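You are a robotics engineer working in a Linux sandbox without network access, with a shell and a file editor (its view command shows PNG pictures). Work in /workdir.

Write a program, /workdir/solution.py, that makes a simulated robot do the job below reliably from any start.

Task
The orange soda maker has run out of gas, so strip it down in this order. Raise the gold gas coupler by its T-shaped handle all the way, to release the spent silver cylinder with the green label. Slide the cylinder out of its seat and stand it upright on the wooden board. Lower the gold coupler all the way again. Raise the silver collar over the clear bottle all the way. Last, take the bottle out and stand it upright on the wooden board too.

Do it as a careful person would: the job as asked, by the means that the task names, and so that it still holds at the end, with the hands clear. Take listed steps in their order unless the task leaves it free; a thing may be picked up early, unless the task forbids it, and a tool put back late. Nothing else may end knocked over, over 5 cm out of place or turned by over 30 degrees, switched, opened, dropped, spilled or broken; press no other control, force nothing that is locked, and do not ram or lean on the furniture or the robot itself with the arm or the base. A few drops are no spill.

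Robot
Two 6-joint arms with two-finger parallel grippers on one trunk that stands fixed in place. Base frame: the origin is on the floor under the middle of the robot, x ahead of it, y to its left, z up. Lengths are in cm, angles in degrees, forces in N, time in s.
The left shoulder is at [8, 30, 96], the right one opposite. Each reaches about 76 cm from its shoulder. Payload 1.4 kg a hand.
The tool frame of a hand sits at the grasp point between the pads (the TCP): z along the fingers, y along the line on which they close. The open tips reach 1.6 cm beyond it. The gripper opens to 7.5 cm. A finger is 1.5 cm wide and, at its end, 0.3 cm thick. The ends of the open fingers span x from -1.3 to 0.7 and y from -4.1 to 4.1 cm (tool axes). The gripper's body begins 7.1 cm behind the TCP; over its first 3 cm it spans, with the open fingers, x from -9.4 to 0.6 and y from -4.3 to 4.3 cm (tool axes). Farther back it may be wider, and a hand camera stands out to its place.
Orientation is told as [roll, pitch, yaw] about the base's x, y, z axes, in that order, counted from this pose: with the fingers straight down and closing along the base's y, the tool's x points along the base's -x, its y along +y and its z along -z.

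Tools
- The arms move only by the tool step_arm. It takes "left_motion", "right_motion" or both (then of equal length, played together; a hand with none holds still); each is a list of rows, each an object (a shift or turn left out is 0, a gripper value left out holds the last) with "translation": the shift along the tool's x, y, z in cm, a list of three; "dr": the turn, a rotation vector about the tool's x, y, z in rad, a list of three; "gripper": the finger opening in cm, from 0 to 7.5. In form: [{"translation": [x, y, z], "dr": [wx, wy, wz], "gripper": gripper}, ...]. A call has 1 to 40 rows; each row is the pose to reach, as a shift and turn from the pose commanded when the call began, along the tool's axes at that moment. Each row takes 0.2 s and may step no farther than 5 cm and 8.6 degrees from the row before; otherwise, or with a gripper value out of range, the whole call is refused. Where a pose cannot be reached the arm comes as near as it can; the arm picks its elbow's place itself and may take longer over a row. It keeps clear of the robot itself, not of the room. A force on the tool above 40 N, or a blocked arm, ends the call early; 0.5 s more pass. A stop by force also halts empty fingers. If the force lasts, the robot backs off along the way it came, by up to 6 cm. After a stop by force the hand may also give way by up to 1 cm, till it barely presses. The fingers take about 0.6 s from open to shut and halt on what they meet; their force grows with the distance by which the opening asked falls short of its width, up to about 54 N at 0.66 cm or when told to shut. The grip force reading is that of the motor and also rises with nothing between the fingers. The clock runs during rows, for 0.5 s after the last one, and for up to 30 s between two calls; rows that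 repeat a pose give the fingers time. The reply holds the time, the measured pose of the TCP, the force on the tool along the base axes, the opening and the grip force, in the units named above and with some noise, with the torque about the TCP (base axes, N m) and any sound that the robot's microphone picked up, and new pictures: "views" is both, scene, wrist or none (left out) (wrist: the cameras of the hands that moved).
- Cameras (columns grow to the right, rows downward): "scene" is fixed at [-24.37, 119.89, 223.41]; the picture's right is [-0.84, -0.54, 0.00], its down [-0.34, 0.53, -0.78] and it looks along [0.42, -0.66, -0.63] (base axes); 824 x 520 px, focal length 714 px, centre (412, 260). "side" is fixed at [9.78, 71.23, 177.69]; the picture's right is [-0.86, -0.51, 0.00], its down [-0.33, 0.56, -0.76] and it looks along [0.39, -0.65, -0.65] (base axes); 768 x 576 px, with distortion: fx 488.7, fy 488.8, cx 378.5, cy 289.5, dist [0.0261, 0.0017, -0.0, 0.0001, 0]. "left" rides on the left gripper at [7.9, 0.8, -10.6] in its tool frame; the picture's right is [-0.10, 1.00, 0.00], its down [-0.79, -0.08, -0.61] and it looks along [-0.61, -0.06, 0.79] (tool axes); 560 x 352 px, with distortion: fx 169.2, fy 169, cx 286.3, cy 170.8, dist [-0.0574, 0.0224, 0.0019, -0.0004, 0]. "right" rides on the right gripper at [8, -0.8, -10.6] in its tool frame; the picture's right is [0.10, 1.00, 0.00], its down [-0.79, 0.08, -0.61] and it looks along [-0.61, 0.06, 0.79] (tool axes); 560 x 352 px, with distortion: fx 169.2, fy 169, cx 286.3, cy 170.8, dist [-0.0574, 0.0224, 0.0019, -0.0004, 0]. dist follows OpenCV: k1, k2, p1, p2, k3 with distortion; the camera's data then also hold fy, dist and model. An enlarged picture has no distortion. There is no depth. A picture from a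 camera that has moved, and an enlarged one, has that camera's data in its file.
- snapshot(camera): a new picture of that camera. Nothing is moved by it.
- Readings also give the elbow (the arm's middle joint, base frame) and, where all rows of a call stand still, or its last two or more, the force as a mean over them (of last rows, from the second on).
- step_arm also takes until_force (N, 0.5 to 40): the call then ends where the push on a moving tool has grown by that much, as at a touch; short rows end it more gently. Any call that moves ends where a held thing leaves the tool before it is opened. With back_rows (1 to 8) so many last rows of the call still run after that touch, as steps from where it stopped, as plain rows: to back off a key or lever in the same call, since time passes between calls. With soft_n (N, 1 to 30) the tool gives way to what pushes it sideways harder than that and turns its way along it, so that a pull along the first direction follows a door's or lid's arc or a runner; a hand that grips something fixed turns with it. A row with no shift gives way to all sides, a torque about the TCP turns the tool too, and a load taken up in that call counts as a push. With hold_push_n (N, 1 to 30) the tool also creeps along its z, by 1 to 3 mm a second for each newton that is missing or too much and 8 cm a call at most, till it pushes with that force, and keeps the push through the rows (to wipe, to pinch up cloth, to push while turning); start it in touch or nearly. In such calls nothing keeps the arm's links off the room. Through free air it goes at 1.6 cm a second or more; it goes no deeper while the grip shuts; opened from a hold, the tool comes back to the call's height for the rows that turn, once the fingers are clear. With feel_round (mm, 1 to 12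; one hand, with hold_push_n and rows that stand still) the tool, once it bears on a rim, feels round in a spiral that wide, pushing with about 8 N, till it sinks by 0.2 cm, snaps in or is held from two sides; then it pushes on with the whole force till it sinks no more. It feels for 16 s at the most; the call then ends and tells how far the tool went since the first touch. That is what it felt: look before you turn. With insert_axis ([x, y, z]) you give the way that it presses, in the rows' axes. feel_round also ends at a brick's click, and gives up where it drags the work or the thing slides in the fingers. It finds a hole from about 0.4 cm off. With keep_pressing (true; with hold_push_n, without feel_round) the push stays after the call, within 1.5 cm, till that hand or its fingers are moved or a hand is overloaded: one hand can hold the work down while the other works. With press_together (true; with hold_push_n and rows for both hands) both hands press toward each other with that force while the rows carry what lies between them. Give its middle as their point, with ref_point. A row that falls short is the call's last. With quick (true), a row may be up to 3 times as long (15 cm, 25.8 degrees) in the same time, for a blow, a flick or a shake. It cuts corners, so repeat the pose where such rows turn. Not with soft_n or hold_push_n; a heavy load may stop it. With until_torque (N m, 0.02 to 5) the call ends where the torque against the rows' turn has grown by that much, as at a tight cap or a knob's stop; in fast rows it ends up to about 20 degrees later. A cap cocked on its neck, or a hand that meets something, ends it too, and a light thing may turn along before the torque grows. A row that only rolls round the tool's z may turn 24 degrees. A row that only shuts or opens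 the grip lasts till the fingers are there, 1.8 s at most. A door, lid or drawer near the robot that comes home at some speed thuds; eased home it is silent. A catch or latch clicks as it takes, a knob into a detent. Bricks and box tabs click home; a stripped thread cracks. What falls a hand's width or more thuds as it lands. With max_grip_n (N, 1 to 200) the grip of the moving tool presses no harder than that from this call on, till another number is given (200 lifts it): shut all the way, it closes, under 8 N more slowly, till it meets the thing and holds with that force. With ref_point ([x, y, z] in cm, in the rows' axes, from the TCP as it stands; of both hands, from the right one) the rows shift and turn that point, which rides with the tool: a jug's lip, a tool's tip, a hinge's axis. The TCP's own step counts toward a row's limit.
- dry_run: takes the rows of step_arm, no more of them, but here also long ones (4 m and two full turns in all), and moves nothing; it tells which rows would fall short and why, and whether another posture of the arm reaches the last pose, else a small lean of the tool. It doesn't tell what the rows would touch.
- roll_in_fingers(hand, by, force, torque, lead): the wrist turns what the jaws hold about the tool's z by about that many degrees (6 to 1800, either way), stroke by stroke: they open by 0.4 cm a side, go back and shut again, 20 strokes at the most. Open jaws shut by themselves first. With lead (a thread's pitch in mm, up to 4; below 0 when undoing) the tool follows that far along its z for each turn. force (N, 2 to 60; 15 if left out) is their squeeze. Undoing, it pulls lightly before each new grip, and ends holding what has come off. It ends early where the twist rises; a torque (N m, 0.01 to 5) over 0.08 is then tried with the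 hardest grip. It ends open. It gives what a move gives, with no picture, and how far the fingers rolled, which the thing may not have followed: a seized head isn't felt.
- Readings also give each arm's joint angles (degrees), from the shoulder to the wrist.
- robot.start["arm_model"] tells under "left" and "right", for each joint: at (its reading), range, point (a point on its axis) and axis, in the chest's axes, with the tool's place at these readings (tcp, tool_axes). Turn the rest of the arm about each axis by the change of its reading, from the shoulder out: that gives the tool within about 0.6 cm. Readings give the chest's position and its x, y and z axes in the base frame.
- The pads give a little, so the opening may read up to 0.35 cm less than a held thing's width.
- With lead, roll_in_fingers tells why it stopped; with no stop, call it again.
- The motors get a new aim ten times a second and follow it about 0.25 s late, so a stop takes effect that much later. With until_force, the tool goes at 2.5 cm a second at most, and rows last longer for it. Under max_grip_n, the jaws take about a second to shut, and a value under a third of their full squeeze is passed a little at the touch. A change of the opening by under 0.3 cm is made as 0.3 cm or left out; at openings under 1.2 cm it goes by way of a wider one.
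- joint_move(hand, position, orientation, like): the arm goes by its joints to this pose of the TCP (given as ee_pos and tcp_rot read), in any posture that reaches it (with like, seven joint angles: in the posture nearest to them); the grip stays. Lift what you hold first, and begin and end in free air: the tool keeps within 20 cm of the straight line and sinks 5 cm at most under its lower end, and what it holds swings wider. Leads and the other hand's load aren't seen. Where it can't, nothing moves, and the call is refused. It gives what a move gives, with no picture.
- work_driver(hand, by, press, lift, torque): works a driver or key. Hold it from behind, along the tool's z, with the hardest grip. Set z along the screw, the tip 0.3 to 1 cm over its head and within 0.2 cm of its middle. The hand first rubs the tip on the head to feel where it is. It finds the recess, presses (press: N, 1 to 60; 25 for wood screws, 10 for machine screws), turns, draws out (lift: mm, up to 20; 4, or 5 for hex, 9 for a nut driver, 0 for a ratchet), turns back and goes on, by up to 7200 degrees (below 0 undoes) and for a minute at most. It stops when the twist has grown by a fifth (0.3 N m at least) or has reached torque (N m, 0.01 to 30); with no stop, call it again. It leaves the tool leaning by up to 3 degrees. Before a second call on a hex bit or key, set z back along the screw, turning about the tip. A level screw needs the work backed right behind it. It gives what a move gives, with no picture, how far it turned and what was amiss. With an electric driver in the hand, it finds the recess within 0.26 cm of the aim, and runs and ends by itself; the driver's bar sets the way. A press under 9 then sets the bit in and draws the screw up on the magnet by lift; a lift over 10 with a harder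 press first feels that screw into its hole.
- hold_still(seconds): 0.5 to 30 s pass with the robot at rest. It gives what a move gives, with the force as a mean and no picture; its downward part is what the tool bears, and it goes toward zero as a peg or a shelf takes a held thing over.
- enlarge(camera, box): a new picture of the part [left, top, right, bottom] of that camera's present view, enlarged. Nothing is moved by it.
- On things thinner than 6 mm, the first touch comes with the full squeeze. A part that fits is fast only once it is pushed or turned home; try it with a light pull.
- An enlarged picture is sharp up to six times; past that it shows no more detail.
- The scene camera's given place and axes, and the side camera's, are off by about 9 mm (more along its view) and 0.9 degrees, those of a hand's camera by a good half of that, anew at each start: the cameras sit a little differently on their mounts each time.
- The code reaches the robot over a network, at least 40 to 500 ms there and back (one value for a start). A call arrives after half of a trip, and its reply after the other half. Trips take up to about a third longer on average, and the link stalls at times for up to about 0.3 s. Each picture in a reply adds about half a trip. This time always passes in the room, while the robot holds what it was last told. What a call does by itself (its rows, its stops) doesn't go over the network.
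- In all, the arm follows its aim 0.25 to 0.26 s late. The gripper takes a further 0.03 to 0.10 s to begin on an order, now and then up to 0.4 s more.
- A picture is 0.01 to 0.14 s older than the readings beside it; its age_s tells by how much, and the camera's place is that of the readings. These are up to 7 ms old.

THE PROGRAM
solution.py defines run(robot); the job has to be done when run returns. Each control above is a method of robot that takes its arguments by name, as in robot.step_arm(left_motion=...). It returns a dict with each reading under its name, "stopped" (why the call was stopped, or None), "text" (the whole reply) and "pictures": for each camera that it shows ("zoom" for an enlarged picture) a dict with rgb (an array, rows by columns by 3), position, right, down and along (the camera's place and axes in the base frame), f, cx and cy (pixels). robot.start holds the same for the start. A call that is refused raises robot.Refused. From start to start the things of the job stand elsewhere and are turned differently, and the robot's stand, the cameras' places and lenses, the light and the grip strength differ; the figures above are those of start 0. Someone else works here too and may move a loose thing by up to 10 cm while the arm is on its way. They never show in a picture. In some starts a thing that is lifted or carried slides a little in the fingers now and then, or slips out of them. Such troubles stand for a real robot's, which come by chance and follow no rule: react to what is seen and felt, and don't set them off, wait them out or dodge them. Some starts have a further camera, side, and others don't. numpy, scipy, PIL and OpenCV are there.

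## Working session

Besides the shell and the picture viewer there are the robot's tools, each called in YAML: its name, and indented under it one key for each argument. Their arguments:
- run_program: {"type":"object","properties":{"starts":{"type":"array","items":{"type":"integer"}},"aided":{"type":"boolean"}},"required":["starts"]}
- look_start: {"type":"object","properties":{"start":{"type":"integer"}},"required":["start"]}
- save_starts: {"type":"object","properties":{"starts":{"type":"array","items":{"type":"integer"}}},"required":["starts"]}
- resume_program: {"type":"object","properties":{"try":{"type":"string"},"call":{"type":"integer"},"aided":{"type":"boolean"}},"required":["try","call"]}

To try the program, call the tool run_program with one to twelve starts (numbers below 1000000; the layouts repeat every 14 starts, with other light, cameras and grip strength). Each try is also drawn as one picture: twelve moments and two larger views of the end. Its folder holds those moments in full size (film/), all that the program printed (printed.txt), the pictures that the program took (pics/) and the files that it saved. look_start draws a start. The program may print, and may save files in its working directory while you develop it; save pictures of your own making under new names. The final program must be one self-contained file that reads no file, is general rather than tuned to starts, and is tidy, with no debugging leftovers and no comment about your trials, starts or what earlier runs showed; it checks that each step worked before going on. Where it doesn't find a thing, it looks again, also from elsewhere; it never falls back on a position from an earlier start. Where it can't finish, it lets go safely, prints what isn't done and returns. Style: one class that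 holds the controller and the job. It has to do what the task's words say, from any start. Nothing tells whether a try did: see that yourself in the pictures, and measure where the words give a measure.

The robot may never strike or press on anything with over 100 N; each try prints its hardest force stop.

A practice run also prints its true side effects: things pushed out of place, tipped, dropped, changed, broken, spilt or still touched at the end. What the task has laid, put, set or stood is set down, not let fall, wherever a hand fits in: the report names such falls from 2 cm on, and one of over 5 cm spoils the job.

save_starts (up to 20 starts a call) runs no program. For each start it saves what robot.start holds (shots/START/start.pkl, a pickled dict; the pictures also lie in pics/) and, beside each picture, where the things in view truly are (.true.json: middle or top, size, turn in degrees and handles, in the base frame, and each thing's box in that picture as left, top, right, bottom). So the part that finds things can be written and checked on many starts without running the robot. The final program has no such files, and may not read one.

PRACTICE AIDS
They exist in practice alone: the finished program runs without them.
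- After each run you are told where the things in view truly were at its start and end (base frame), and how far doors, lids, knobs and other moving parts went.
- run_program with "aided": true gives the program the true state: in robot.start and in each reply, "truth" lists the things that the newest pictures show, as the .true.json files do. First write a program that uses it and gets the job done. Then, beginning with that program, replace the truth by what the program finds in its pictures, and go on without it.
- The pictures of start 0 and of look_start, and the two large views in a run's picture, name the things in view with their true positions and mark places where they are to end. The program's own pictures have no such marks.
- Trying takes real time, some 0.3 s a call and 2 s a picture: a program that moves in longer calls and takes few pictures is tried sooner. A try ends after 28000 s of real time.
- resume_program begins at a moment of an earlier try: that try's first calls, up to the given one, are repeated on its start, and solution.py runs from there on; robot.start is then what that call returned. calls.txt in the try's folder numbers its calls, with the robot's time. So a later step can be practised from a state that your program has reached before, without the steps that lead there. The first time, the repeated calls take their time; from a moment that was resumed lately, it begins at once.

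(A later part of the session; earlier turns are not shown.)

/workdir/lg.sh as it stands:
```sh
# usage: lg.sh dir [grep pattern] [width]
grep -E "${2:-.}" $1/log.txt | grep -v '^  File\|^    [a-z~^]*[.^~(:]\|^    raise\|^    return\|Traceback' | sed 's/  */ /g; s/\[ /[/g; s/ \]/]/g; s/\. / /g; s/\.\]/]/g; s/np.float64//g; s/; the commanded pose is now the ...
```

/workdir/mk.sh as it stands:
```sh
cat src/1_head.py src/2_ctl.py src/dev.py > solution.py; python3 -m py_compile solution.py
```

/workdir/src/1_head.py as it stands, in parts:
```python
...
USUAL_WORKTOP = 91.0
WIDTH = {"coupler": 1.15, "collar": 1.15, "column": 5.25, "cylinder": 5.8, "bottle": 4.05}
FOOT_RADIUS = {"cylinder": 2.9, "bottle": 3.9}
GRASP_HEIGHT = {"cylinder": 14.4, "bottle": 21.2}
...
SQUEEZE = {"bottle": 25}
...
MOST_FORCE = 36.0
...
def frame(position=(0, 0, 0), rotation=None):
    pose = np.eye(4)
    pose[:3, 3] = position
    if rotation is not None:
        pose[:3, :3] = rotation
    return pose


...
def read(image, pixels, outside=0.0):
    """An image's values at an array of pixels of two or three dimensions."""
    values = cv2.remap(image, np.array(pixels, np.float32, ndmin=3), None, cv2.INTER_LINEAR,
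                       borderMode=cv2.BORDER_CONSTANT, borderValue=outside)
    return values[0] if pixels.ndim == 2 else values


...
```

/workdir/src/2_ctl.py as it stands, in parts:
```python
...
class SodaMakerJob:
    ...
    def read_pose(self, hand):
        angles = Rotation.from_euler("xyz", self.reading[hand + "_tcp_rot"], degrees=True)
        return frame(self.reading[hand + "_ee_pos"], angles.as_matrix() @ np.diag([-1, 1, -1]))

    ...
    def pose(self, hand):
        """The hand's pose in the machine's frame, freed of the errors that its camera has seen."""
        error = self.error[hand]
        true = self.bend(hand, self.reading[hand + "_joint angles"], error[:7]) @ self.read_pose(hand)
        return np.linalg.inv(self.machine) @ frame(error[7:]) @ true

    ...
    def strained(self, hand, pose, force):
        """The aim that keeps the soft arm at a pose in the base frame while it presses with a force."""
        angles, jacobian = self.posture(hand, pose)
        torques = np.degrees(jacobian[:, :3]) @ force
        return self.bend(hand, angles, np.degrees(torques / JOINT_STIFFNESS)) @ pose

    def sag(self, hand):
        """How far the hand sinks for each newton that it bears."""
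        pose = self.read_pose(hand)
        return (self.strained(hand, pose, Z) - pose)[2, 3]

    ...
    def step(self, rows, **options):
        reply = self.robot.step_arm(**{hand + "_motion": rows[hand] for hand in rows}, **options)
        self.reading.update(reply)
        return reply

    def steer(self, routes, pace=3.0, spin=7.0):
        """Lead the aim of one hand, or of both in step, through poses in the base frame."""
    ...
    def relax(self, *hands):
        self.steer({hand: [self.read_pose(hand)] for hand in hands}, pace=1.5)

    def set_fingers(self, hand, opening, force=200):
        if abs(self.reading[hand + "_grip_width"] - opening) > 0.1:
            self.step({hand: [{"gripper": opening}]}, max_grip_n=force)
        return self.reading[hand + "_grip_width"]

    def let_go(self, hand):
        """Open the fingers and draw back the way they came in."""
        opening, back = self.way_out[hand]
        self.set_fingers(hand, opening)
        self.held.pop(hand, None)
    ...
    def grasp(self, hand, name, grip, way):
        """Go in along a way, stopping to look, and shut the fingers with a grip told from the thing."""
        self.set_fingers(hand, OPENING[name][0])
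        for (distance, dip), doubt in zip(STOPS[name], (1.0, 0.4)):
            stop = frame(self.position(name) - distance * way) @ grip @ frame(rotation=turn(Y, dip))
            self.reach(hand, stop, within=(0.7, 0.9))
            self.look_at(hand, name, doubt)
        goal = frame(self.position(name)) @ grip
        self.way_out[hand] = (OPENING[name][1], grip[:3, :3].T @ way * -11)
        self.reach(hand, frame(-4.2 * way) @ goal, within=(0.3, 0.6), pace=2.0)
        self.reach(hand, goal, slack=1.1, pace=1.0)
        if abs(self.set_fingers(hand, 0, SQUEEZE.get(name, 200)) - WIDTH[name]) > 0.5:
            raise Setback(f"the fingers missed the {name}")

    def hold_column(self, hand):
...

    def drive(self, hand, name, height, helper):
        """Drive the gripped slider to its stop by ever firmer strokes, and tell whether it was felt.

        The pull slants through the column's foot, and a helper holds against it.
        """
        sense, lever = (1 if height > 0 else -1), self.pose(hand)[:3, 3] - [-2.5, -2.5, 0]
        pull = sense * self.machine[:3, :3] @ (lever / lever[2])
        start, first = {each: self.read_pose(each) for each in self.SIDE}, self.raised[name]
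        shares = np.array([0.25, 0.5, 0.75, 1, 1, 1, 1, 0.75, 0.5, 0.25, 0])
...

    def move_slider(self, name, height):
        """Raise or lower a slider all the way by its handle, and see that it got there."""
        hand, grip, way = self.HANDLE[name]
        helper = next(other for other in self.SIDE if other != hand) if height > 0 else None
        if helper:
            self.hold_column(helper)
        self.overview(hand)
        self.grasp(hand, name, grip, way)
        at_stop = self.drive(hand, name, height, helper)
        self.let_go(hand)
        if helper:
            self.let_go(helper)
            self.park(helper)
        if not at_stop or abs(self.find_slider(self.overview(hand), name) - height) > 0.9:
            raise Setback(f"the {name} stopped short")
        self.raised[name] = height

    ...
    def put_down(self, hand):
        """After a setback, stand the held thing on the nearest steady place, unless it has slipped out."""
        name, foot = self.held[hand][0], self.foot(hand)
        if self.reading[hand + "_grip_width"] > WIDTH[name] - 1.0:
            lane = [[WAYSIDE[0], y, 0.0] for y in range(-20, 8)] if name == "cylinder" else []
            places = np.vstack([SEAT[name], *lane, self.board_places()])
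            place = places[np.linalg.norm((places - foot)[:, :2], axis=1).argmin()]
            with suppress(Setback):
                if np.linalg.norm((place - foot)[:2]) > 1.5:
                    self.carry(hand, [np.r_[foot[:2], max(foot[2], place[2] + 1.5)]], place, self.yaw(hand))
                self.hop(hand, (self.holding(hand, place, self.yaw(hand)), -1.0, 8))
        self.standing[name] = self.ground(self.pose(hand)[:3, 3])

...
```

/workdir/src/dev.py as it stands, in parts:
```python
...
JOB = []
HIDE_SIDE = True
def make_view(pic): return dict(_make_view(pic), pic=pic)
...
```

```bash
cd /workdir && python3 - <<'E'
h=open('src/1_head.py').read()
h=h.replace('''WIDTH = {"coupler": 1.15, "collar": 1.15, "column": 5.25, "cylinder": 5.8, "bottle": 4.05}
''','''GRIP_RANGE = {"coupler": (0.65, 1.75), "collar": (0.65, 1.75), "column": (4.8, 6.5),
              "cylinder": (5.3, 6.3), "bottle": (3.55, 4.55)}
''')
open('src/1_head.py','w').write(h)
c=open('src/2_ctl.py').read()
c=c.replace('''            self.step({hand: [{"gripper": opening}]}, max_grip_n=force)
        return self.reading[hand + "_grip_width"]
''','''            self.step({hand: [{"gripper": opening}]}, max_grip_n=force)

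    def grips(self, hand, name, leeway=0.0):
        """Whether the fingers stand as far apart as they do on a thing."""
        least, most = GRIP_RANGE[name]
        return least - leeway < self.reading[hand + "_grip_width"] < most + leeway
''')
c=c.replace('''        if abs(self.set_fingers(hand, 0, SQUEEZE.get(name, 200)) - WIDTH[name]) > 0.5:
''','''        self.set_fingers(hand, 0, SQUEEZE.get(name, 200))
        if not self.grips(hand, name):
''')
c=c.replace('''        if self.reading[hand + "_grip_width"] > WIDTH[name] - 1.0:
''','''        if self.grips(hand, name, leeway=0.5):
''')
old=c[c.index("    def drive(self"):c.index("    def move_slider(self")]
new='''    def stroke(self, pull, force, bases, helper):
        """Swell a pull up to a force and ease it again, and tell whether the stroke ran to its end.

        The helper holds against the pull, as far as its soft arm can.
        """
        shares = np.array([0.25, 0.5, 0.75, 1, 1, 1, 1, 0.75, 0.5, 0.25, 0])
        forces, routes = 3 + shares * (force - 3), {}
        for hand, base in bases.items():
            if hand == helper:
                routes[hand] = [self.strained(hand, base, -size * pull - 2 * Z)
                                for size in np.minimum(forces, 17 / self.sag(hand) - 2)]
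            else:
                routes[hand] = [self.strained(hand, frame(1.5 * share * pull[2] * Z) @ base, size * pull)
                                for share, size in zip(shares, forces)]
        try:
            self.steer(routes, pace=4.5, spin=8.0)
        except Setback:
            return False
        return True

    def drive(self, hand, name, height, helper):
        """Drive the gripped slider to its stop by ever firmer strokes, and tell whether it was felt.

        The pull slants through the column's foot, so that it does not tip the machine. The stop
        counts as felt after one whole stroke that gains nothing, or after two that were cut short.
        """
        sense, lever = (1 if height > 0 else -1), self.pose(hand)[:3, 3] - [-2.5, -2.5, 0]
        pull = sense * self.machine[:3, :3] @ (lever / lever[2])
        start = {each: self.read_pose(each) for each in (hand, helper) if each}
        left_to_go = abs(height - self.raised[name])
        force, gone, gain, stalls = self.effort[name], 0.0, 0.0, 0
        for _ in range(18):
            whole = self.stroke(pull, force, {**start, hand: frame(sense * gone * Z) @ start[hand]}, helper)
            last_gain, gain = gain, sense * (self.read_pose(hand) - start[hand])[2, 3] - gone
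            if gone > left_to_go - 0.6 and gain < max(0.15, last_gain / 2):
                stalls += 2 if whole else 1
            gone += gain
            if stalls >= 2 or not self.grips(hand, name):
                break
            if gain > 0.5 and not stalls:
                self.effort[name] = force
            if gain < 1.0:
                force = min(force + 3, MOST_FORCE)
        self.raised[name] += sense * gone
        self.relax(*start)
        return stalls > 0

'''
c=c.replace(old,new)
open('src/2_ctl.py','w').write(c)
d=open('src/dev.py').read().replace("HIDE_SIDE = True","HIDE_SIDE = False")
open('src/dev.py','w').write(d)
E
sh mk.sh; grep -n "WIDTH\|set_fingers" solution.py; for d in runs/02[789]*; do grep -c "done drive" $d/log.txt; done | tr '\n' ' '; for d in runs/029_start3[2-5]; do sed -n '/>> drive right coupler/,/done drive/p' $d/log.txt | grep -E "^[0-9]+ [0-9]+s r|done" | sed -E 's/.*(F\[[^]]*\]) w[0-9.]+ *(!! stopped in row [0-9]+ \(.*hand\): the (arm|force))?.* cp ([-0-9.]+) .*/\4\3/; s/.*done.*/|/' | tr '\n' ' '; echo; done
```

```text
647:    def set_fingers(self, hand, opening, force=200):
659:        self.set_fingers(hand, opening)
780:        self.set_fingers(hand, OPEN)
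896:                self.set_fingers(hand, OPEN)
936:        self.set_fingers(hand, OPENING[name][0])
945:        self.set_fingers(hand, 0, SQUEEZE.get(name, 200))
3 3 3 3 3 3 3 3 3 3 3 3 3 3 3 3 3 3 3 3 3 3 3 3 3 3 3 3 3 3 0.01 0.01 0.02 0.15 0.94 2.43 4.1 5.2 5.2force 5.2 | 2.7 0.19 -0.0 -0.0 | 
0.0 0.01 0.02 0.02 0.16 1.28 2.51 3.83 4.97 5.2 5.2 | 3.93 2.54 0.31 -0.0 -0.0 | 
0.01 0.02 0.02 0.08 0.77 2.05 3.17 4.68 5.2 5.2 | 3.33 1.51 -0.0 -0.0 -0.0 | 
0.01 0.01 0.02 0.03 0.03 0.38 1.34 3.09 4.77 5.2 5.2 | 2.28 0.0 -0.0 -0.0 | 
```

run_program:
  starts: [36,44,45,46,47,48,49,50,51,52,53,54]
  aided: true

```text
start 36: the program ran to its end; ended at 655 s after 289 calls; force stops 8, the hardest at 40 N; side effects: none; picture: runs/034_start36/film.png
truly, at the start (base frame, cm): gas coupler middle [60.7, -22.5, 121.3], slid to -0.0 (shut 0.0, open 5.2); gas cylinder middle [63.0, -22.5, 106.2], turned 180.0 degrees; wooden board middle [60.6, 20.7, 92.1], turned -90.0 degrees; soda maker collar middle [63.0, -6.6, 116.6], slid to 4.5 (shut 0.0, open 4.5); soda bottle middle [63.0, -7.8, 103.8], turned 180.0 degrees; milk jug middle [65.3, 47.1, 96.0], turned -80.0 degrees; dish cloth middle [58.2, -58.2, 91.1], its own corners [[48.8, -48.4, 91.1], [48.3, -67.1, 91.1], [67.1, -67.7, 91.1], [67.6, -49.1, 91.1]], 100% lying open; cutlery drawer middle [70.7, 18.0, 77.1], slid to 0.0 (shut 0.0, open 41.0); soda maker middle [63.0, -14.0, 109.5], turned 180.0 degrees; candle drawer middle [70.4, -47.0, 76.9], slid to 0.0 (shut 0.0, open 41.0); ice drawer middle [73.0, -48.0, 95.5], slid to 0.0 (shut 0.0, open 14.0); ice button middle [67.5, -42.0, 113.0], slid to -0.0 (shut 0.0, open 0.2); wrapping drawer middle [70.7, 18.0, 61.2], slid to 0.0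 (shut 0.0, open 41.0)
truly, at the end (base frame, cm): gas coupler middle [60.1, -21.8, 121.3], slid to -0.0 (shut 0.0, open 5.2); gas cylinder middle [65.2, 22.0, 106.8], turned -171.0 degrees; wooden board middle [60.6, 20.7, 92.1], turned -90.0 degrees; soda maker collar middle [64.1, -6.2, 121.1], slid to 0.01 (shut 0.0, open 4.5); soda bottle middle [57.8, 9.3, 104.4], turned 169.0 degrees
truly, parts that move: gas coupler slides from 0 (shut) to 52 (open) mm: -0 at the start, -0 to 52 on the way, -0 at the end; soda maker collar slides from 0 (shut) to 45 (open) mm: 45 at the start, 0 to 45 on the way, 0.1 at the end; cutlery drawer slides from 0 (shut) to 410 (open) mm: 0 at the start, 0 to 0 on the way, 0 at the end; candle drawer slides from 0 (shut) to 410 (open) mm: 0 at the start, 0 to 0 on the way, 0 at the end; ice drawer slides from 0 (shut) to 140 (open) mm: 0 at the start, 0 to 0 on the way, 0 at the end; ice button slides from 0 (shut) to 2 (open) mm: -0 at the start, -0 to -0 on the way, -0 at the end; wrapping drawer slides from 0 (shut) to 410 (open) mm: 0 at the start, 0 to 0 on the way, 0 at the end; fizz button slides from 0 (shut) to 2 (open) mm: -0 at the start, -0 to -0 on the way, -0 at the end
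Setback: the collar stopped short
Setback: a pose was out of reach
The soda maker is stripped down.

start 44: the program ran to its end; ended at 368 s after 190 calls; force stops 0; side effects: none; picture: runs/034_start44/film.png
truly, at the start (base frame, cm): gas coupler middle [60.7, -17.5, 121.3], slid to -0.0 (shut 0.0, open 5.2); gas cylinder middle [63.0, -17.5, 106.2], turned 180.0 degrees; wooden board middle [63.0, 23.4, 92.1], turned 2.0 degrees; soda maker collar middle [63.0, -1.6, 116.6], slid to 4.5 (shut 0.0, open 4.5); soda bottle middle [63.0, -2.8, 103.8], turned 180.0 degrees; dish cloth middle [58.2, -53.2, 91.1], its own corners [[48.8, -43.4, 91.1], [48.3, -62.1, 91.1], [67.1, -62.7, 91.1], [67.6, -44.1, 91.1]], 100% lying open; candle drawer middle [70.4, -42.0, 76.9], slid to 0.0 (shut 0.0, open 41.0); ice drawer middle [73.0, -43.0, 95.5], slid to 0.0 (shut 0.0, open 14.0); ice button middle [67.5, -37.0, 113.0], slid to -0.0 (shut 0.0, open 0.2); soda maker middle [63.0, -9.0, 109.5], turned 180.0 degrees; cutlery drawer middle [70.7, 23.0, 77.1], slid to 0.0 (shut 0.0, open 41.0); milk jug middle [65.3, 52.1, 96.0], turned -80.0 degrees
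truly, at the end (base frame, cm): gas coupler middle [60.6, -17.6, 121.3], slid to -0.0 (shut 0.0, open 5.2); gas cylinder middle [67.5, 28.8, 106.8], turned -157.0 degrees; wooden board middle [63.0, 23.4, 92.1], turned 1.0 degrees; soda maker collar middle [63.5, -1.7, 121.1], slid to 0.02 (shut 0.0, open 4.5); soda bottle middle [57.4, 17.1, 104.4], turned 177.0 degrees
truly, parts that move: gas coupler slides from 0 (shut) to 52 (open) mm: -0 at the start, -0 to 52 on the way, -0 at the end; soda maker collar slides from 0 (shut) to 45 (open) mm: 45 at the start, -0 to 45 on the way, 0.2 at the end; candle drawer slides from 0 (shut) to 410 (open) mm: 0 at the start, 0 to 0 on the way, 0 at the end; ice drawer slides from 0 (shut) to 140 (open) mm: 0 at the start, 0 to 0 on the way, 0 at the end; ice button slides from 0 (shut) to 2 (open) mm: -0 at the start, -0 to -0 on the way, -0 at the end; cutlery drawer slides from 0 (shut) to 410 (open) mm: 0 at the start, 0 to 0 on the way, 0 at the end; fizz button slides from 0 (shut) to 2 (open) mm: -0 at the start, -0 to -0 on the way, -0 at the end; froth button slides from 0 (shut) to 2 (open) mm: -0 at the start, -0 to -0 on the way, -0 at the end
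The soda maker is stripped down.

start 45: the program ran to its end; ended at 403 s after 198 calls; force stops 0; side effects: none; picture: runs/034_start45/film.png
truly, at the start (base frame, cm): gas coupler middle [60.7, -17.5, 121.3], slid to -0.0 (shut 0.0, open 5.2); gas cylinder middle [63.0, -17.5, 106.2], turned 180.0 degrees; wooden board middle [62.1, 24.8, 92.1], turned -180.0 degrees; soda maker collar middle [63.0, -1.6, 116.6], slid to 4.5 (shut 0.0, open 4.5); soda bottle middle [63.0, -2.8, 103.8], turned 180.0 degrees; dish cloth middle [58.2, -53.2, 91.1], its own corners [[48.8, -43.4, 91.1], [48.3, -62.1, 91.1], [67.1, -62.7, 91.1], [67.6, -44.1, 91.1]], 100% lying open; candle drawer middle [70.4, -42.0, 76.9], slid to 0.0 (shut 0.0, open 41.0); ice drawer middle [73.0, -43.0, 95.5], slid to 0.0 (shut 0.0, open 14.0); ice button middle [67.5, -37.0, 113.0], slid to -0.0 (shut 0.0, open 0.2); soda maker middle [63.0, -9.0, 109.5], turned 180.0 degrees; cutlery drawer middle [70.7, 23.0, 77.1], slid to 0.0 (shut 0.0, open 41.0); milk jug middle [65.3, 52.1, 96.0], turned -80.0 degrees
truly, at the end (base frame, cm): gas coupler middle [61.3, -16.9, 121.3], slid to -0.0 (shut 0.0, open 5.2); gas cylinder middle [70.0, 30.2, 106.8], turned -156.0 degrees; wooden board middle [62.1, 24.8, 92.1], turned -180.0 degrees; soda maker collar middle [63.5, -1.0, 121.1], slid to 0.01 (shut 0.0, open 4.5); soda bottle middle [56.7, 19.0, 104.4], turned -180.0 degrees
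truly, parts that move: gas coupler slides from 0 (shut) to 52 (open) mm: -0 at the start, -0 to 52 on the way, -0 at the end; soda maker collar slides from 0 (shut) to 45 (open) mm: 45 at the start, -0 to 45 on the way, 0.1 at the end; candle drawer slides from 0 (shut) to 410 (open) mm: 0 at the start, 0 to 0 on the way, 0 at the end; ice drawer slides from 0 (shut) to 140 (open) mm: 0 at the start, 0 to 0 on the way, 0 at the end; ice button slides from 0 (shut) to 2 (open) mm: -0 at the start, -0 to -0 on the way, -0 at the end; cutlery drawer slides from 0 (shut) to 410 (open) mm: 0 at the start, 0 to 0 on the way, 0 at the end; fizz button slides from 0 (shut) to 2 (open) mm: -0 at the start, -0 to -0 on the way, -0 at the end; froth button slides from 0 (shut) to 2 (open) mm: -0 at the start, -0 to -0 on the way, -0 at the end
The soda maker is stripped down.

start 46: the program ran to its end; ended at 378 s after 198 calls; force stops 3, the hardest at 40 N; side effects: none; picture: runs/034_start46/film.png
truly, at the start (base frame, cm): gas coupler middle [65.7, -12.5, 121.3], slid to -0.0 (shut 0.0, open 5.2); gas cylinder middle [68.0, -12.5, 106.2], turned 180.0 degrees; wooden board middle [67.7, 29.8, 92.1], turned 179.0 degrees; soda maker collar middle [68.0, 3.4, 116.6], slid to 4.5 (shut 0.0, open 4.5); soda bottle middle [68.0, 2.2, 103.8], turned 180.0 degrees; dish cloth middle [63.2, -48.2, 91.1], its own corners [[53.8, -38.4, 91.1], [53.3, -57.1, 91.1], [72.1, -57.7, 91.1], [72.6, -39.1, 91.1]], 100% lying open; cutlery drawer middle [75.7, 28.0, 77.1], slid to 0.0 (shut 0.0, open 41.0); candle drawer middle [75.4, -37.0, 76.9], slid to 0.0 (shut 0.0, open 41.0); ice drawer middle [78.0, -38.0, 95.5], slid to 0.0 (shut 0.0, open 14.0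); ice button middle [72.5, -32.0, 113.0], slid to -0.0 (shut 0.0, open 0.2); milk jug middle [70.3, 57.1, 96.0], turned -80.0 degrees; soda maker middle [68.0, -4.0, 109.5], turned 180.0 degrees
truly, at the end (base frame, cm): gas coupler middle [66.0, -11.8, 121.3], slid to -0.0 (shut 0.0, open 5.2); gas cylinder middle [69.2, 34.2, 106.8], turned -158.0 degrees; wooden board middle [67.7, 29.8, 92.1], turned 179.0 degrees; soda maker collar middle [67.4, 4.2, 121.1], slid to 0.01 (shut 0.0, open 4.5); soda bottle middle [57.9, 23.6, 104.5], turned -177.0 degrees
truly, parts that move: gas coupler slides from 0 (shut) to 52 (open) mm: -0 at the start, -0 to 52 on the way, -0 at the end; soda maker collar slides from 0 (shut) to 45 (open) mm: 45 at the start, -0 to 45 on the way, 0.1 at the end; cutlery drawer slides from 0 (shut) to 410 (open) mm: 0 at the start, 0 to 0 on the way, 0 at the end; candle drawer slides from 0 (shut) to 410 (open) mm: 0 at the start, 0 to 0 on the way, 0 at the end; ice drawer slides from 0 (shut) to 140 (open) mm: 0 at the start, 0 to 0 on the way, 0 at the end; ice button slides from 0 (shut) to 2 (open) mm: -0 at the start, -0 to -0 on the way, -0 at the end; fizz button slides from 0 (shut) to 2 (open) mm: -0 at the start, -0 to -0 on the way, -0 at the end; froth button slides from 0 (shut) to 2 (open) mm: -0 at the start, -0 to -0 on the way, -0 at the end
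The soda maker is stripped down.

start 47: the program ran to its end; ended at 402 s after 192 calls; force stops 0; side effects: none; picture: runs/034_start47/film.png
truly, at the start (base frame, cm): gas coupler middle [60.7, -12.5, 121.3], slid to -0.0 (shut 0.0, open 5.2); gas cylinder middle [63.0, -12.5, 106.2], turned 180.0 degrees; wooden board middle [63.3, 30.1, 92.1], turned 87.0 degrees; soda maker collar middle [63.0, 3.4, 116.6], slid to 4.5 (shut 0.0, open 4.5); soda bottle middle [63.0, 2.2, 103.8], turned 180.0 degrees; dish cloth middle [58.2, -48.2, 91.1], its own corners [[48.8, -38.4, 91.1], [48.3, -57.1, 91.1], [67.1, -57.7, 91.1], [67.6, -39.1, 91.1]], 100% lying open; cutlery drawer middle [70.7, 28.0, 77.1], slid to 0.0 (shut 0.0, open 41.0); candle drawer middle [70.4, -37.0, 76.9], slid to 0.0 (shut 0.0, open 41.0); ice drawer middle [73.0, -38.0, 95.5], slid to 0.0 (shut 0.0, open 14.0); ice button middle [67.5, -32.0, 113.0], slid to -0.0 (shut 0.0, open 0.2); milk jug middle [65.3, 57.1, 96.0], turned -80.0 degrees; wrapping drawer middle [70.7, 28.0, 61.2], slid to 0.0 (shut 0.0, open 41.0); soda maker middle [63.0, -4.0, 109.5], turned 180.0 degrees; ice maker middle [84.0, -38.0, 104.5], turned -90.0 degrees
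truly, at the end (base frame, cm): gas coupler middle [61.0, -12.5, 121.3], slid to -0.0 (shut 0.0, open 5.2); gas cylinder middle [68.4, 36.6, 106.8], turned -150.0 degrees; wooden board middle [63.3, 30.1, 92.1], turned 87.0 degrees; soda maker collar middle [63.4, 3.5, 121.1], slid to 0.01 (shut 0.0, open 4.5); soda bottle middle [56.1, 20.9, 104.4], turned 177.0 degrees
truly, parts that move: gas coupler slides from 0 (shut) to 52 (open) mm: -0 at the start, -0 to 52 on the way, -0 at the end; soda maker collar slides from 0 (shut) to 45 (open) mm: 45 at the start, -0 to 45 on the way, 0.1 at the end; cutlery drawer slides from 0 (shut) to 410 (open) mm: 0 at the start, 0 to 0 on the way, 0 at the end; candle drawer slides from 0 (shut) to 410 (open) mm: 0 at the start, 0 to 0 on the way, 0 at the end; ice drawer slides from 0 (shut) to 140 (open) mm: 0 at the start, 0 to 0 on the way, 0 at the end; ice button slides from 0 (shut) to 2 (open) mm: -0 at the start, -0 to -0 on the way, -0 at the end; wrapping drawer slides from 0 (shut) to 410 (open) mm: 0 at the start, 0 to 0 on the way, 0 at the end; fizz button slides from 0 (shut) to 2 (open) mm: -0 at the start, -0 to -0 on the way, -0 at the end
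The soda maker is stripped down.

start 48: the program ran to its end; ended at 371 s after 197 calls; force stops 1, the hardest at 40 N; side effects: none; picture: runs/034_start48/film.png
truly, at the start (base frame, cm): gas coupler middle [60.7, -17.5, 121.3], slid to -0.0 (shut 0.0, open 5.2); gas cylinder middle [63.0, -17.5, 106.2], turned 180.0 degrees; wooden board middle [61.6, 24.7, 92.1], turned -177.0 degrees; soda maker collar middle [63.0, -1.6, 116.6], slid to 4.5 (shut 0.0, open 4.5); soda bottle middle [63.0, -2.8, 103.8], turned 180.0 degrees; dish cloth middle [58.2, -53.2, 91.1], its own corners [[48.8, -43.4, 91.1], [48.3, -62.1, 91.1], [67.1, -62.7, 91.1], [67.6, -44.1, 91.1]], 100% lying open; candle drawer middle [70.4, -42.0, 76.9], slid to 0.0 (shut 0.0, open 41.0); ice drawer middle [73.0, -43.0, 95.5], slid to 0.0 (shut 0.0, open 14.0); ice button middle [67.5, -37.0, 113.0], slid to -0.0 (shut 0.0, open 0.2); soda maker middle [63.0, -9.0, 109.5], turned 180.0 degrees; milk jug middle [65.3, 52.1, 96.0], turned -80.0 degrees; cutlery drawer middle [70.7, 23.0, 77.1], slid to 0.0 (shut 0.0, open 41.0)
truly, at the end (base frame, cm): gas coupler middle [61.1, -16.3, 121.3], slid to -0.0 (shut 0.0, open 5.2); gas cylinder middle [66.5, 30.6, 106.8], turned -151.0 degrees; wooden board middle [61.6, 24.7, 92.1], turned -177.0 degrees; soda maker collar middle [62.6, -0.2, 121.1], slid to 0.01 (shut 0.0, open 4.5); soda bottle middle [54.3, 18.2, 104.4], turned 175.0 degrees
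truly, parts that move: gas coupler slides from 0 (shut) to 52 (open) mm: -0 at the start, -0 to 52 on the way, -0 at the end; soda maker collar slides from 0 (shut) to 45 (open) mm: 45 at the start, 0 to 45 on the way, 0.1 at the end; candle drawer slides from 0 (shut) to 410 (open) mm: 0 at the start, 0 to 0 on the way, 0 at the end; ice drawer slides from 0 (shut) to 140 (open) mm: 0 at the start, 0 to 0 on the way, 0 at the end; ice button slides from 0 (shut) to 2 (open) mm: -0 at the start, -0 to -0 on the way, -0 at the end; cutlery drawer slides from 0 (shut) to 410 (open) mm: 0 at the start, 0 to 0 on the way, 0 at the end; fizz button slides from 0 (shut) to 2 (open) mm: -0 at the start, -0 to -0 on the way, -0 at the end; froth button slides from 0 (shut) to 2 (open) mm: -0 at the start, -0 to -0 on the way, -0 at the end
The soda maker is stripped down.

start 49: the program ran to its end; ended at 413 s after 205 calls; force stops 3, the hardest at 40 N; side effects: none; picture: runs/034_start49/film.png
truly, at the start (base frame, cm): gas coupler middle [60.7, -17.5, 121.3], slid to -0.0 (shut 0.0, open 5.2); gas cylinder middle [63.0, -17.5, 106.2], turned 180.0 degrees; wooden board middle [62.2, 28.1, 92.1], turned 179.0 degrees; soda maker collar middle [63.0, -1.6, 116.6], slid to 4.5 (shut 0.0, open 4.5); soda bottle middle [63.0, -2.8, 103.8], turned 180.0 degrees; dish cloth middle [58.2, -53.2, 91.1], its own corners [[48.8, -43.4, 91.1], [48.3, -62.1, 91.1], [67.1, -62.7, 91.1], [67.6, -44.1, 91.1]], 100% lying open; candle drawer middle [70.4, -42.0, 76.9], slid to 0.0 (shut 0.0, open 41.0); ice drawer middle [73.0, -43.0, 95.5], slid to 0.0 (shut 0.0, open 14.0); ice button middle [67.5, -37.0, 113.0], slid to -0.0 (shut 0.0, open 0.2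); soda maker middle [63.0, -9.0, 109.5], turned 180.0 degrees; milk jug middle [65.3, 52.1, 96.0], turned -80.0 degrees; cutlery drawer middle [70.7, 23.0, 77.1], slid to 0.0 (shut 0.0, open 41.0)
truly, at the end (base frame, cm): gas coupler middle [60.2, -18.0, 121.3], slid to -0.0 (shut 0.0, open 5.2); gas cylinder middle [68.0, 29.3, 106.8], turned -160.0 degrees; wooden board middle [62.2, 28.1, 92.1], turned 179.0 degrees; soda maker collar middle [62.9, -2.1, 121.1], slid to 0.05 (shut 0.0, open 4.5); soda bottle middle [55.0, 22.2, 104.4], turned -178.0 degrees
truly, parts that move: gas coupler slides from 0 (shut) to 52 (open) mm: -0 at the start, -0 to 52 on the way, -0 at the end; soda maker collar slides from 0 (shut) to 45 (open) mm: 45 at the start, -0 to 45 on the way, 0.5 at the end; candle drawer slides from 0 (shut) to 410 (open) mm: 0 at the start, 0 to 0 on the way, 0 at the end; ice drawer slides from 0 (shut) to 140 (open) mm: 0 at the start, 0 to 0 on the way, 0 at the end; ice button slides from 0 (shut) to 2 (open) mm: -0 at the start, -0 to -0 on the way, -0 at the end; cutlery drawer slides from 0 (shut) to 410 (open) mm: 0 at the start, 0 to 0 on the way, 0 at the end; fizz button slides from 0 (shut) to 2 (open) mm: -0 at the start, -0 to -0 on the way, -0 at the end; froth button slides from 0 (shut) to 2 (open) mm: -0 at the start, -0 to -0 on the way, -0 at the end
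The soda maker is stripped down.

start 50: the program ran to its end; ended at 381 s after 192 calls; force stops 0; side effects: none; picture: runs/034_start50/film.png
truly, at the start (base frame, cm): gas coupler middle [60.7, -22.5, 121.3], slid to -0.0 (shut 0.0, open 5.2); gas cylinder middle [63.0, -22.5, 106.2], turned 180.0 degrees; wooden board middle [60.6, 20.7, 92.1], turned -90.0 degrees; soda maker collar middle [63.0, -6.6, 116.6], slid to 4.5 (shut 0.0, open 4.5); soda bottle middle [63.0, -7.8, 103.8], turned 180.0 degrees; milk jug middle [65.3, 47.1, 96.0], turned -80.0 degrees; dish cloth middle [58.2, -58.2, 91.1], its own corners [[48.8, -48.4, 91.1], [48.3, -67.1, 91.1], [67.1, -67.7, 91.1], [67.6, -49.1, 91.1]], 100% lying open; cutlery drawer middle [70.7, 18.0, 77.1], slid to 0.0 (shut 0.0, open 41.0); soda maker middle [63.0, -14.0, 109.5], turned 180.0 degrees; candle drawer middle [70.4, -47.0, 76.9], slid to 0.0 (shut 0.0, open 41.0); ice drawer middle [73.0, -48.0, 95.5], slid to 0.0 (shut 0.0, open 14.0); ice button middle [67.5, -42.0, 113.0], slid to -0.0 (shut 0.0, open 0.2); wrapping drawer middle [70.7, 18.0, 61.2], slid to 0.0 (shut 0.0, open 41.0)
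truly, at the end (base frame, cm): gas coupler middle [60.6, -22.2, 121.3], slid to -0.0 (shut 0.0, open 5.2); gas cylinder middle [66.8, 23.7, 106.8], turned -166.0 degrees; wooden board middle [60.6, 20.7, 92.1], turned -90.0 degrees; soda maker collar middle [64.5, -6.6, 121.1], slid to 0.05 (shut 0.0, open 4.5); soda bottle middle [59.2, 11.0, 104.4], turned 171.0 degrees
truly, parts that move: gas coupler slides from 0 (shut) to 52 (open) mm: -0 at the start, -0 to 52 on the way, -0 at the end; soda maker collar slides from 0 (shut) to 45 (open) mm: 45 at the start, -0 to 45 on the way, 0.5 at the end; cutlery drawer slides from 0 (shut) to 410 (open) mm: 0 at the start, 0 to 0 on the way, 0 at the end; candle drawer slides from 0 (shut) to 410 (open) mm: 0 at the start, 0 to 0 on the way, 0 at the end; ice drawer slides from 0 (shut) to 140 (open) mm: 0 at the start, 0 to 0 on the way, 0 at the end; ice button slides from 0 (shut) to 2 (open) mm: -0 at the start, -0 to -0 on the way, -0 at the end; wrapping drawer slides from 0 (shut) to 410 (open) mm: 0 at the start, 0 to 0 on the way, 0 at the end; fizz button slides from 0 (shut) to 2 (open) mm: -0 at the start, -0 to -0 on the way, -0 at the end
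The soda maker is stripped down.

start 51: the program ran to its end; ended at 401 s after 198 calls; force stops 0; side effects: none; picture: runs/034_start51/film.png
truly, at the start (base frame, cm): gas coupler middle [50.7, -17.5, 121.3], slid to -0.0 (shut 0.0, open 5.2); gas cylinder middle [53.0, -17.5, 106.2], turned 180.0 degrees; wooden board middle [52.9, 25.5, 92.1], turned 89.0 degrees; soda maker collar middle [53.0, -1.6, 116.6], slid to 4.5 (shut 0.0, open 4.5); soda bottle middle [53.0, -2.8, 103.8], turned 180.0 degrees; dish cloth middle [48.2, -53.2, 91.1], its own corners [[38.8, -43.4, 91.1], [38.3, -62.1, 91.1], [57.1, -62.7, 91.1], [57.6, -44.1, 91.1]], 100% lying open; cutlery drawer middle [60.7, 23.0, 77.1], slid to 0.0 (shut 0.0, open 41.0); candle drawer middle [60.4, -42.0, 76.9], slid to 0.0 (shut 0.0, open 41.0); milk jug middle [55.3, 52.1, 96.0], turned -80.0 degrees; ice drawer middle [63.0, -43.0, 95.5], slid to 0.0 (shut 0.0, open 14.0); ice button middle [57.5, -37.0, 113.0], slid to -0.0 (shut 0.0, open 0.2); soda maker middle [53.0, -9.0, 109.5], turned 180.0 degrees; wrapping drawer middle [60.7, 23.0, 61.2], slid to 0.0 (shut 0.0, open 41.0); ice maker middle [74.0, -43.0, 104.5], turned -90.0 degrees
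truly, at the end (base frame, cm): gas coupler middle [50.6, -17.3, 121.3], slid to -0.0 (shut 0.0, open 5.2); gas cylinder middle [58.4, 29.5, 106.8], turned -143.0 degrees; wooden board middle [52.9, 25.5, 92.1], turned 89.0 degrees; soda maker collar middle [53.4, -1.4, 121.1], slid to 0.01 (shut 0.0, open 4.5); soda bottle middle [46.8, 16.6, 104.4], turned 170.0 degrees; dish cloth middle [48.2, -53.2, 91.1], its own corners [[38.8, -43.4, 91.1], [38.3, -62.1, 91.1], [57.1, -62.7, 91.1], [57.6, -44.1, 91.1]], 100% lying open; milk jug middle [55.3, 52.1, 96.0], turned -80.0 degrees
truly, parts that move: gas coupler slides from 0 (shut) to 52 (open) mm: -0 at the start, -0 to 52 on the way, -0 at the end; soda maker collar slides from 0 (shut) to 45 (open) mm: 45 at the start, 0 to 45 on the way, 0.1 at the end; cutlery drawer slides from 0 (shut) to 410 (open) mm: 0 at the start, 0 to 0 on the way, 0 at the end; candle drawer slides from 0 (shut) to 410 (open) mm: 0 at the start, 0 to 0 on the way, 0 at the end; ice drawer slides from 0 (shut) to 140 (open) mm: 0 at the start, 0 to 0 on the way, 0 at the end; ice button slides from 0 (shut) to 2 (open) mm: -0 at the start, -0 to -0 on the way, -0 at the end; wrapping drawer slides from 0 (shut) to 410 (open) mm: 0 at the start, 0 to 0 on the way, 0 at the end; fizz button slides from 0 (shut) to 2 (open) mm: -0 at the start, -0 to -0 on the way, -0 at the end
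The soda maker is stripped down.

start 52: the program ran to its end; ended at 495 s after 207 calls; force stops 0; side effects: none; picture: runs/034_start52/film.png
truly, at the start (base frame, cm): gas coupler middle [65.7, -12.5, 121.3], slid to -0.0 (shut 0.0, open 5.2); gas cylinder middle [68.0, -12.5, 106.2], turned 180.0 degrees; wooden board middle [64.1, 28.2, 92.1], turned -88.0 degrees; soda maker collar middle [68.0, 3.4, 116.6], slid to 4.5 (shut 0.0, open 4.5); soda bottle middle [68.0, 2.2, 103.8], turned 180.0 degrees; dish cloth middle [63.2, -48.2, 91.1], its own corners [[53.8, -38.4, 91.1], [53.3, -57.1, 91.1], [72.1, -57.7, 91.1], [72.6, -39.1, 91.1]], 100% lying open; cutlery drawer middle [75.7, 28.0, 77.1], slid to 0.0 (shut 0.0, open 41.0); candle drawer middle [75.4, -37.0, 76.9], slid to 0.0 (shut 0.0, open 41.0); ice drawer middle [78.0, -38.0, 95.5], slid to 0.0 (shut 0.0, open 14.0); ice button middle [72.5, -32.0, 113.0], slid to -0.0 (shut 0.0, open 0.2); milk jug middle [70.3, 57.1, 96.0], turned -80.0 degrees; soda maker middle [68.0, -4.0, 109.5], turned 180.0 degrees
truly, at the end (base frame, cm): gas coupler middle [66.5, -11.8, 121.3], slid to -0.0 (shut 0.0, open 5.2); gas cylinder middle [66.9, 32.9, 106.8], turned -150.0 degrees; wooden board middle [64.1, 28.2, 92.1], turned -88.0 degrees; soda maker collar middle [68.3, 4.2, 121.1], slid to 0.01 (shut 0.0, open 4.5); soda bottle middle [59.7, 19.5, 104.4], turned 180.0 degrees
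truly, parts that move: gas coupler slides from 0 (shut) to 52 (open) mm: -0 at the start, -0 to 52 on the way, -0 at the end; soda maker collar slides from 0 (shut) to 45 (open) mm: 45 at the start, 0 to 45 on the way, 0.1 at the end; cutlery drawer slides from 0 (shut) to 410 (open) mm: 0 at the start, 0 to 0 on the way, 0 at the end; candle drawer slides from 0 (shut) to 410 (open) mm: 0 at the start, 0 to 0 on the way, 0 at the end; ice drawer slides from 0 (shut) to 140 (open) mm: 0 at the start, 0 to 0 on the way, 0 at the end; ice button slides from 0 (shut) to 2 (open) mm: -0 at the start, -0 to -0 on the way, -0 at the end; fizz button slides from 0 (shut) to 2 (open) mm: -0 at the start, -0 to -0 on the way, -0 at the end; froth button slides from 0 (shut) to 2 (open) mm: -0 at the start, -0 to -0 on the way, -0 at the end
Setback: stopped in row 28 (right hand): the arm was blocked; the commanded pose is now the measured one
The soda maker is stripped down.

start 53: the program ran to its end; ended at 854 s after 390 calls; force stops 0; side effects: none; picture: runs/034_start53/film.png
truly, at the start (base frame, cm): gas coupler middle [60.7, -12.5, 121.3], slid to -0.0 (shut 0.0, open 5.2); gas cylinder middle [63.0, -12.5, 106.2], turned 180.0 degrees; wooden board middle [64.9, 28.8, 92.1], turned 94.0 degrees; soda maker collar middle [63.0, 3.4, 116.6], slid to 4.5 (shut 0.0, open 4.5); soda bottle middle [63.0, 2.2, 103.8], turned 180.0 degrees; dish cloth middle [58.2, -48.2, 91.1], its own corners [[48.8, -38.4, 91.1], [48.3, -57.1, 91.1], [67.1, -57.7, 91.1], [67.6, -39.1, 91.1]], 100% lying open; cutlery drawer middle [70.7, 28.0, 77.1], slid to 0.0 (shut 0.0, open 41.0); candle drawer middle [70.4, -37.0, 76.9], slid to 0.0 (shut 0.0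, open 41.0); ice drawer middle [73.0, -38.0, 95.5], slid to 0.0 (shut 0.0, open 14.0); ice button middle [67.5, -32.0, 113.0], slid to -0.0 (shut 0.0, open 0.2); milk jug middle [65.3, 57.1, 96.0], turned -80.0 degrees; soda maker middle [63.0, -4.0, 109.5], turned 180.0 degrees; wrapping drawer middle [70.7, 28.0, 61.2], slid to 0.0 (shut 0.0, open 41.0); ice maker middle [84.0, -38.0, 104.5], turned -90.0 degrees
truly, at the end (base frame, cm): gas coupler middle [60.1, -13.2, 126.4], slid to 5.2 (shut 0.0, open 5.2); gas cylinder middle [72.2, 17.5, 106.8], turned -62.0 degrees; wooden board middle [64.9, 28.8, 92.1], turned 94.0 degrees; soda maker collar middle [63.1, 2.6, 116.6], slid to 4.5 (shut 0.0, open 4.5); soda bottle middle [63.0, 1.4, 103.8], turned 178.0 degrees
truly, parts that move: gas coupler slides from 0 (shut) to 52 (open) mm: -0 at the start, -0 to 52 on the way, 52 at the end; soda maker collar slides from 0 (shut) to 45 (open) mm: 45 at the start, 45 to 45 on the way, 45 at the end; cutlery drawer slides from 0 (shut) to 410 (open) mm: 0 at the start, 0 to 0 on the way, 0 at the end; candle drawer slides from 0 (shut) to 410 (open) mm: 0 at the start, 0 to 0 on the way, 0 at the end; ice drawer slides from 0 (shut) to 140 (open) mm: 0 at the start, 0 to 0 on the way, 0 at the end; ice button slides from 0 (shut) to 2 (open) mm: -0 at the start, -0 to -0 on the way, -0 at the end; wrapping drawer slides from 0 (shut) to 410 (open) mm: 0 at the start, 0 to 0 on the way, 0 at the end; fizz button slides from 0 (shut) to 2 (open) mm: -0 at the start, -0 to -0 on the way, -0 at the end
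Setback: a pose was out of reach
Setback: a pose was out of reach
Setback: a pose was out of reach
Setback: a pose was out of reach
Setback: a pose was out of reach
Setback: a pose was out of reach
Setback: stopped in row 15 (left hand): the held thing left the tool; the commanded pose is now the measured one
Setback: a pose was out of reach
Setback: a pose was out of reach
Setback: a pose was out of reach
Setback: a pose was out of reach
Setback: a pose was out of reach
Setback: a pose was out of reach
Setback: a pose was out of reach
Not done: stand the cylinder on the board; lower the gas coupler; raise the collar; stand the bottle on the board

start 54: the program ran to its end; ended at 436 s after 219 calls; force stops 0; side effects: none; picture: runs/034_start54/film.png
truly, at the start (base frame, cm): gas coupler middle [60.7, -17.5, 121.3], slid to -0.0 (shut 0.0, open 5.2); gas cylinder middle [63.0, -17.5, 106.2], turned 180.0 degrees; wooden board middle [61.4, 26.2, 92.1], turned 90.0 degrees; soda maker collar middle [63.0, -1.6, 116.6], slid to 4.5 (shut 0.0, open 4.5); soda bottle middle [63.0, -2.8, 103.8], turned 180.0 degrees; dish cloth middle [58.2, -53.2, 91.1], its own corners [[48.8, -43.4, 91.1], [48.3, -62.1, 91.1], [67.1, -62.7, 91.1], [67.6, -44.1, 91.1]], 100% lying open; cutlery drawer middle [70.7, 23.0, 77.1], slid to 0.0 (shut 0.0, open 41.0); candle drawer middle [70.4, -42.0, 76.9], slid to 0.0 (shut 0.0, open 41.0); milk jug middle [65.3, 52.1, 96.0], turned -80.0 degrees; ice drawer middle [73.0, -43.0, 95.5], slid to 0.0 (shut 0.0, open 14.0); ice button middle [67.5, -37.0, 113.0], slid to -0.0 (shut 0.0, open 0.2); soda maker middle [63.0, -9.0, 109.5], turned 180.0 degrees; wrapping drawer middle [70.7, 23.0, 61.2],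 slid to 0.0 (shut 0.0, open 41.0)
truly, at the end (base frame, cm): gas coupler middle [60.9, -16.5, 121.3], slid to -0.0 (shut 0.0, open 5.2); gas cylinder middle [66.0, 29.9, 106.8], turned -159.0 degrees; wooden board middle [61.4, 26.2, 92.1], turned 89.0 degrees; soda maker collar middle [63.1, -0.6, 121.1], slid to 0.01 (shut 0.0, open 4.5); soda bottle middle [55.0, 16.8, 104.5], turned 164.0 degrees
truly, parts that move: gas coupler slides from 0 (shut) to 52 (open) mm: -0 at the start, -0 to 52 on the way, -0 at the end; soda maker collar slides from 0 (shut) to 45 (open) mm: 45 at the start, -0 to 45 on the way, 0.1 at the end; cutlery drawer slides from 0 (shut) to 410 (open) mm: 0 at the start, 0 to 0 on the way, 0 at the end; candle drawer slides from 0 (shut) to 410 (open) mm: 0 at the start, 0 to 0 on the way, 0 at the end; ice drawer slides from 0 (shut) to 140 (open) mm: 0 at the start, 0 to 0 on the way, 0 at the end; ice button slides from 0 (shut) to 2 (open) mm: -0 at the start, -0 to -0 on the way, -0 at the end; wrapping drawer slides from 0 (shut) to 410 (open) mm: 0 at the start, 0 to 0 on the way, 0 at the end; fizz button slides from 0 (shut) to 2 (open) mm: -0 at the start, -0 to -0 on the way, -0 at the end
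Setback: stopped in row 11 (left hand): the held thing left the tool; the commanded pose is now the measured one
The soda maker is stripped down.
```

```bash
cd /workdir && sh lg.sh runs/034_start53 '>> (carry|pick|stand|put)|thing|!!|done (rel|put|pick|weigh)' 260 | sed -E 's/\| m\[[^]]*\]t[0-9]+ y-?[0-9]+ cp [^ ]+ col [^ ]+//; s/bot\[.*//' | grep -v "setback in" | head -60
```

```text
>> stand_cylinder @50
>> pick right cylinder 61.6 @53
 done pick [0.1 -8.5 1.7]  cyl[0.1 -8.5 1.6]t0 
 done weigh {'cylinder': 12.5, 'bottle': 2.1} [-8.9 -17.6 3.3]  cyl[-8.6 -17.4 3.3]t2 
>> carry right [-10.9 7 0] 65 @69
 done release  cyl[-11.2 6.8 -0]t0 
 thing078_23 cylinder at [-11.4 6.4 0] q0.68 true [-11.2 6.8 -0] 0.5s
>> stand_cylinder @78
>> pick left cylinder -57.5 @78
 done pick [-11.3 7 -0.4]  cyl[-11.2 6.8 -0]t0 
>> carry left [3 40.3 2.2] -33.6 @90
>> carry left [10 22.1 2.2] -49.5 @93
94 195s l n33 [7.1 25.5 19.1] [-47 2 -3] lag [2.9 -3.7 -3] F[11 0 -7] w5.74 !! ['left hand out of reach, approached as far as the arm can: row 19 (row 19: the arm is stretched; short by 0.9 cm and 1.0 degrees)']  cyl[8.1 24.9
>> put_down left @94
>> carry left [10 22.1 2.2] -47.2 @94
95 198s l n20 [6.8 23.6 21.3] [-47 1 -2] lag [3.1 -1.8 -5.2] F[-9 0 -10] w5.74 !! ['left hand out of reach, approached as far as the arm can: row 7 (row 7: the arm is stretched; short by 0.5 cm and 0.0 degrees)']  cyl[8.2 23.
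 done put_down [6.2 23.7 6.4]  cyl[8.2 23.1 6.4]t3 
 thing102_32 cylinder at [4.5 23.5 2.2] q0.70 true [4.6 23.5 2.2] 0.5s
>> stand_cylinder @102
>> pick left cylinder -38.1 @102
 done pick [4.8 23.9 3.2]  cyl[4.6 23.5 2.2]t0 
>> carry left [3.5 40.4 2.2] -34.7 @111
>> carry left [10 22.1 2.2] -50.6 @114
115 242s l n32 [8.7 23.5 17.2] [-50 3 -4] lag [1.2 -1.3 -2.2] F[11 0 -11] w5.74 !! ['left hand out of reach, approached as far as the arm can: row 20 (row 20: the arm is stretched; short by 1.3 cm and 1.0 degrees)']  cyl[9.1 
>> put_down left @115
>> carry left [10 22.1 2.2] -49.8 @115
 done put_down [9 23.2 3.5]  cyl[8.7 22.9 2.3]t1 
 thing124_41 cylinder at [8.5 22.9 2.2] q0.71 true [8.4 23.1 2.2] 0.6s
>> stand_cylinder @124
>> pick left cylinder -38.2 @124
 done pick [8.3 23.9 2.7]  cyl[8.4 23.1 2.2]t0 
>> carry left [3.5 40.5 2.2] -34.7 @134
>> carry left [10 22.1 2.2] -50.7 @137
138 294s l n32 [8.4 23.3 17.6] [-50 3 -4] lag [1.7 -1.5 -2.3] F[8 0 -8] w5.78 !! ['left hand out of reach, approached as far as the arm can: row 20 (row 20: the arm is stretched; short by 1.5 cm and 1.0 degrees)']  cyl[8.8 22
>> put_down left @138
>> carry left [10 22.1 2.2] -49.8 @138
 done put_down [8.5 23.4 2.8]  cyl[8.6 22.6 2.3]t2 
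 thing147_50 cylinder at [8.3 22.4 2.2] q0.74 true [8.1 22.7 2.2] 0.5s
>> stand_cylinder @147
>> pick left cylinder -38.7 @147
 done pick [8.1 23.4 2.8]  cyl[8.1 22.7 2.2]t0 
>> carry left [3.6 40.5 2.2] -34.8 @157
>> carry left [10 22.1 2.2] -50.7 @160
161 345s l n32 [8.6 23.2 17.1] [-50 3 -5] lag [1.5 -1.3 -2] F[11 1 -7] w5.74 !! ['left hand out of reach, approached as far as the arm can: row 20 (row 20: the arm is stretched; short by 1.3 cm and 1.0 degrees)']  cyl[8.7 22.
>> put_down left @161
>> carry left [10 22.1 2.2] -49.8 @161
 done put_down [8.8 23.2 3]  cyl[8.7 22.5 2.3]t2 
 thing170_59 cylinder at [8.3 22.4 2.2] q0.73 true [8.3 22.6 2.2] 0.5s
>> stand_cylinder @170
>> pick left cylinder -38.5 @170
 done pick [8.2 23.4 2.7]  cyl[8.3 22.6 2.2]t0 
>> carry left [3.5 40.5 2.2] -34.7 @180
>> carry left [10 22.1 2.2] -50.6 @183
184 397s l n32 [8.3 24 17.3] [-49 4 -5] lag [1.8 -2.2 -1.9] F[-2 1 -9] w5.74 !! ['left hand out of reach, approached as far as the arm can: row 19 (row 19: the arm is stretched; short by 0.4 cm and 0.0 degrees)']  cyl[8.3 23.
>> put_down left @184
>> carry left [10 22.1 2.2] -49.1 @184
185 399s l n19 [8.5 22.6 17.9] [-48 3 -4] lag [1.7 -0.8 -2.5] F[1 1 -8] w5.74 !! ['left hand out of reach, approached as far as the arm can: row 7 (row 7: the arm is stretched; short by 0.4 cm and 0.0 degrees)']  cyl[8.7 22 4
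 done put_down [7 22.8 3.9]  cyl[8.7 22 4.7]t4 
 thing192_68 cylinder at [4.1 23.4 2.2] q0.74 true [4.3 23.6 2.2] 0.5s
>> stand_cylinder @192
```

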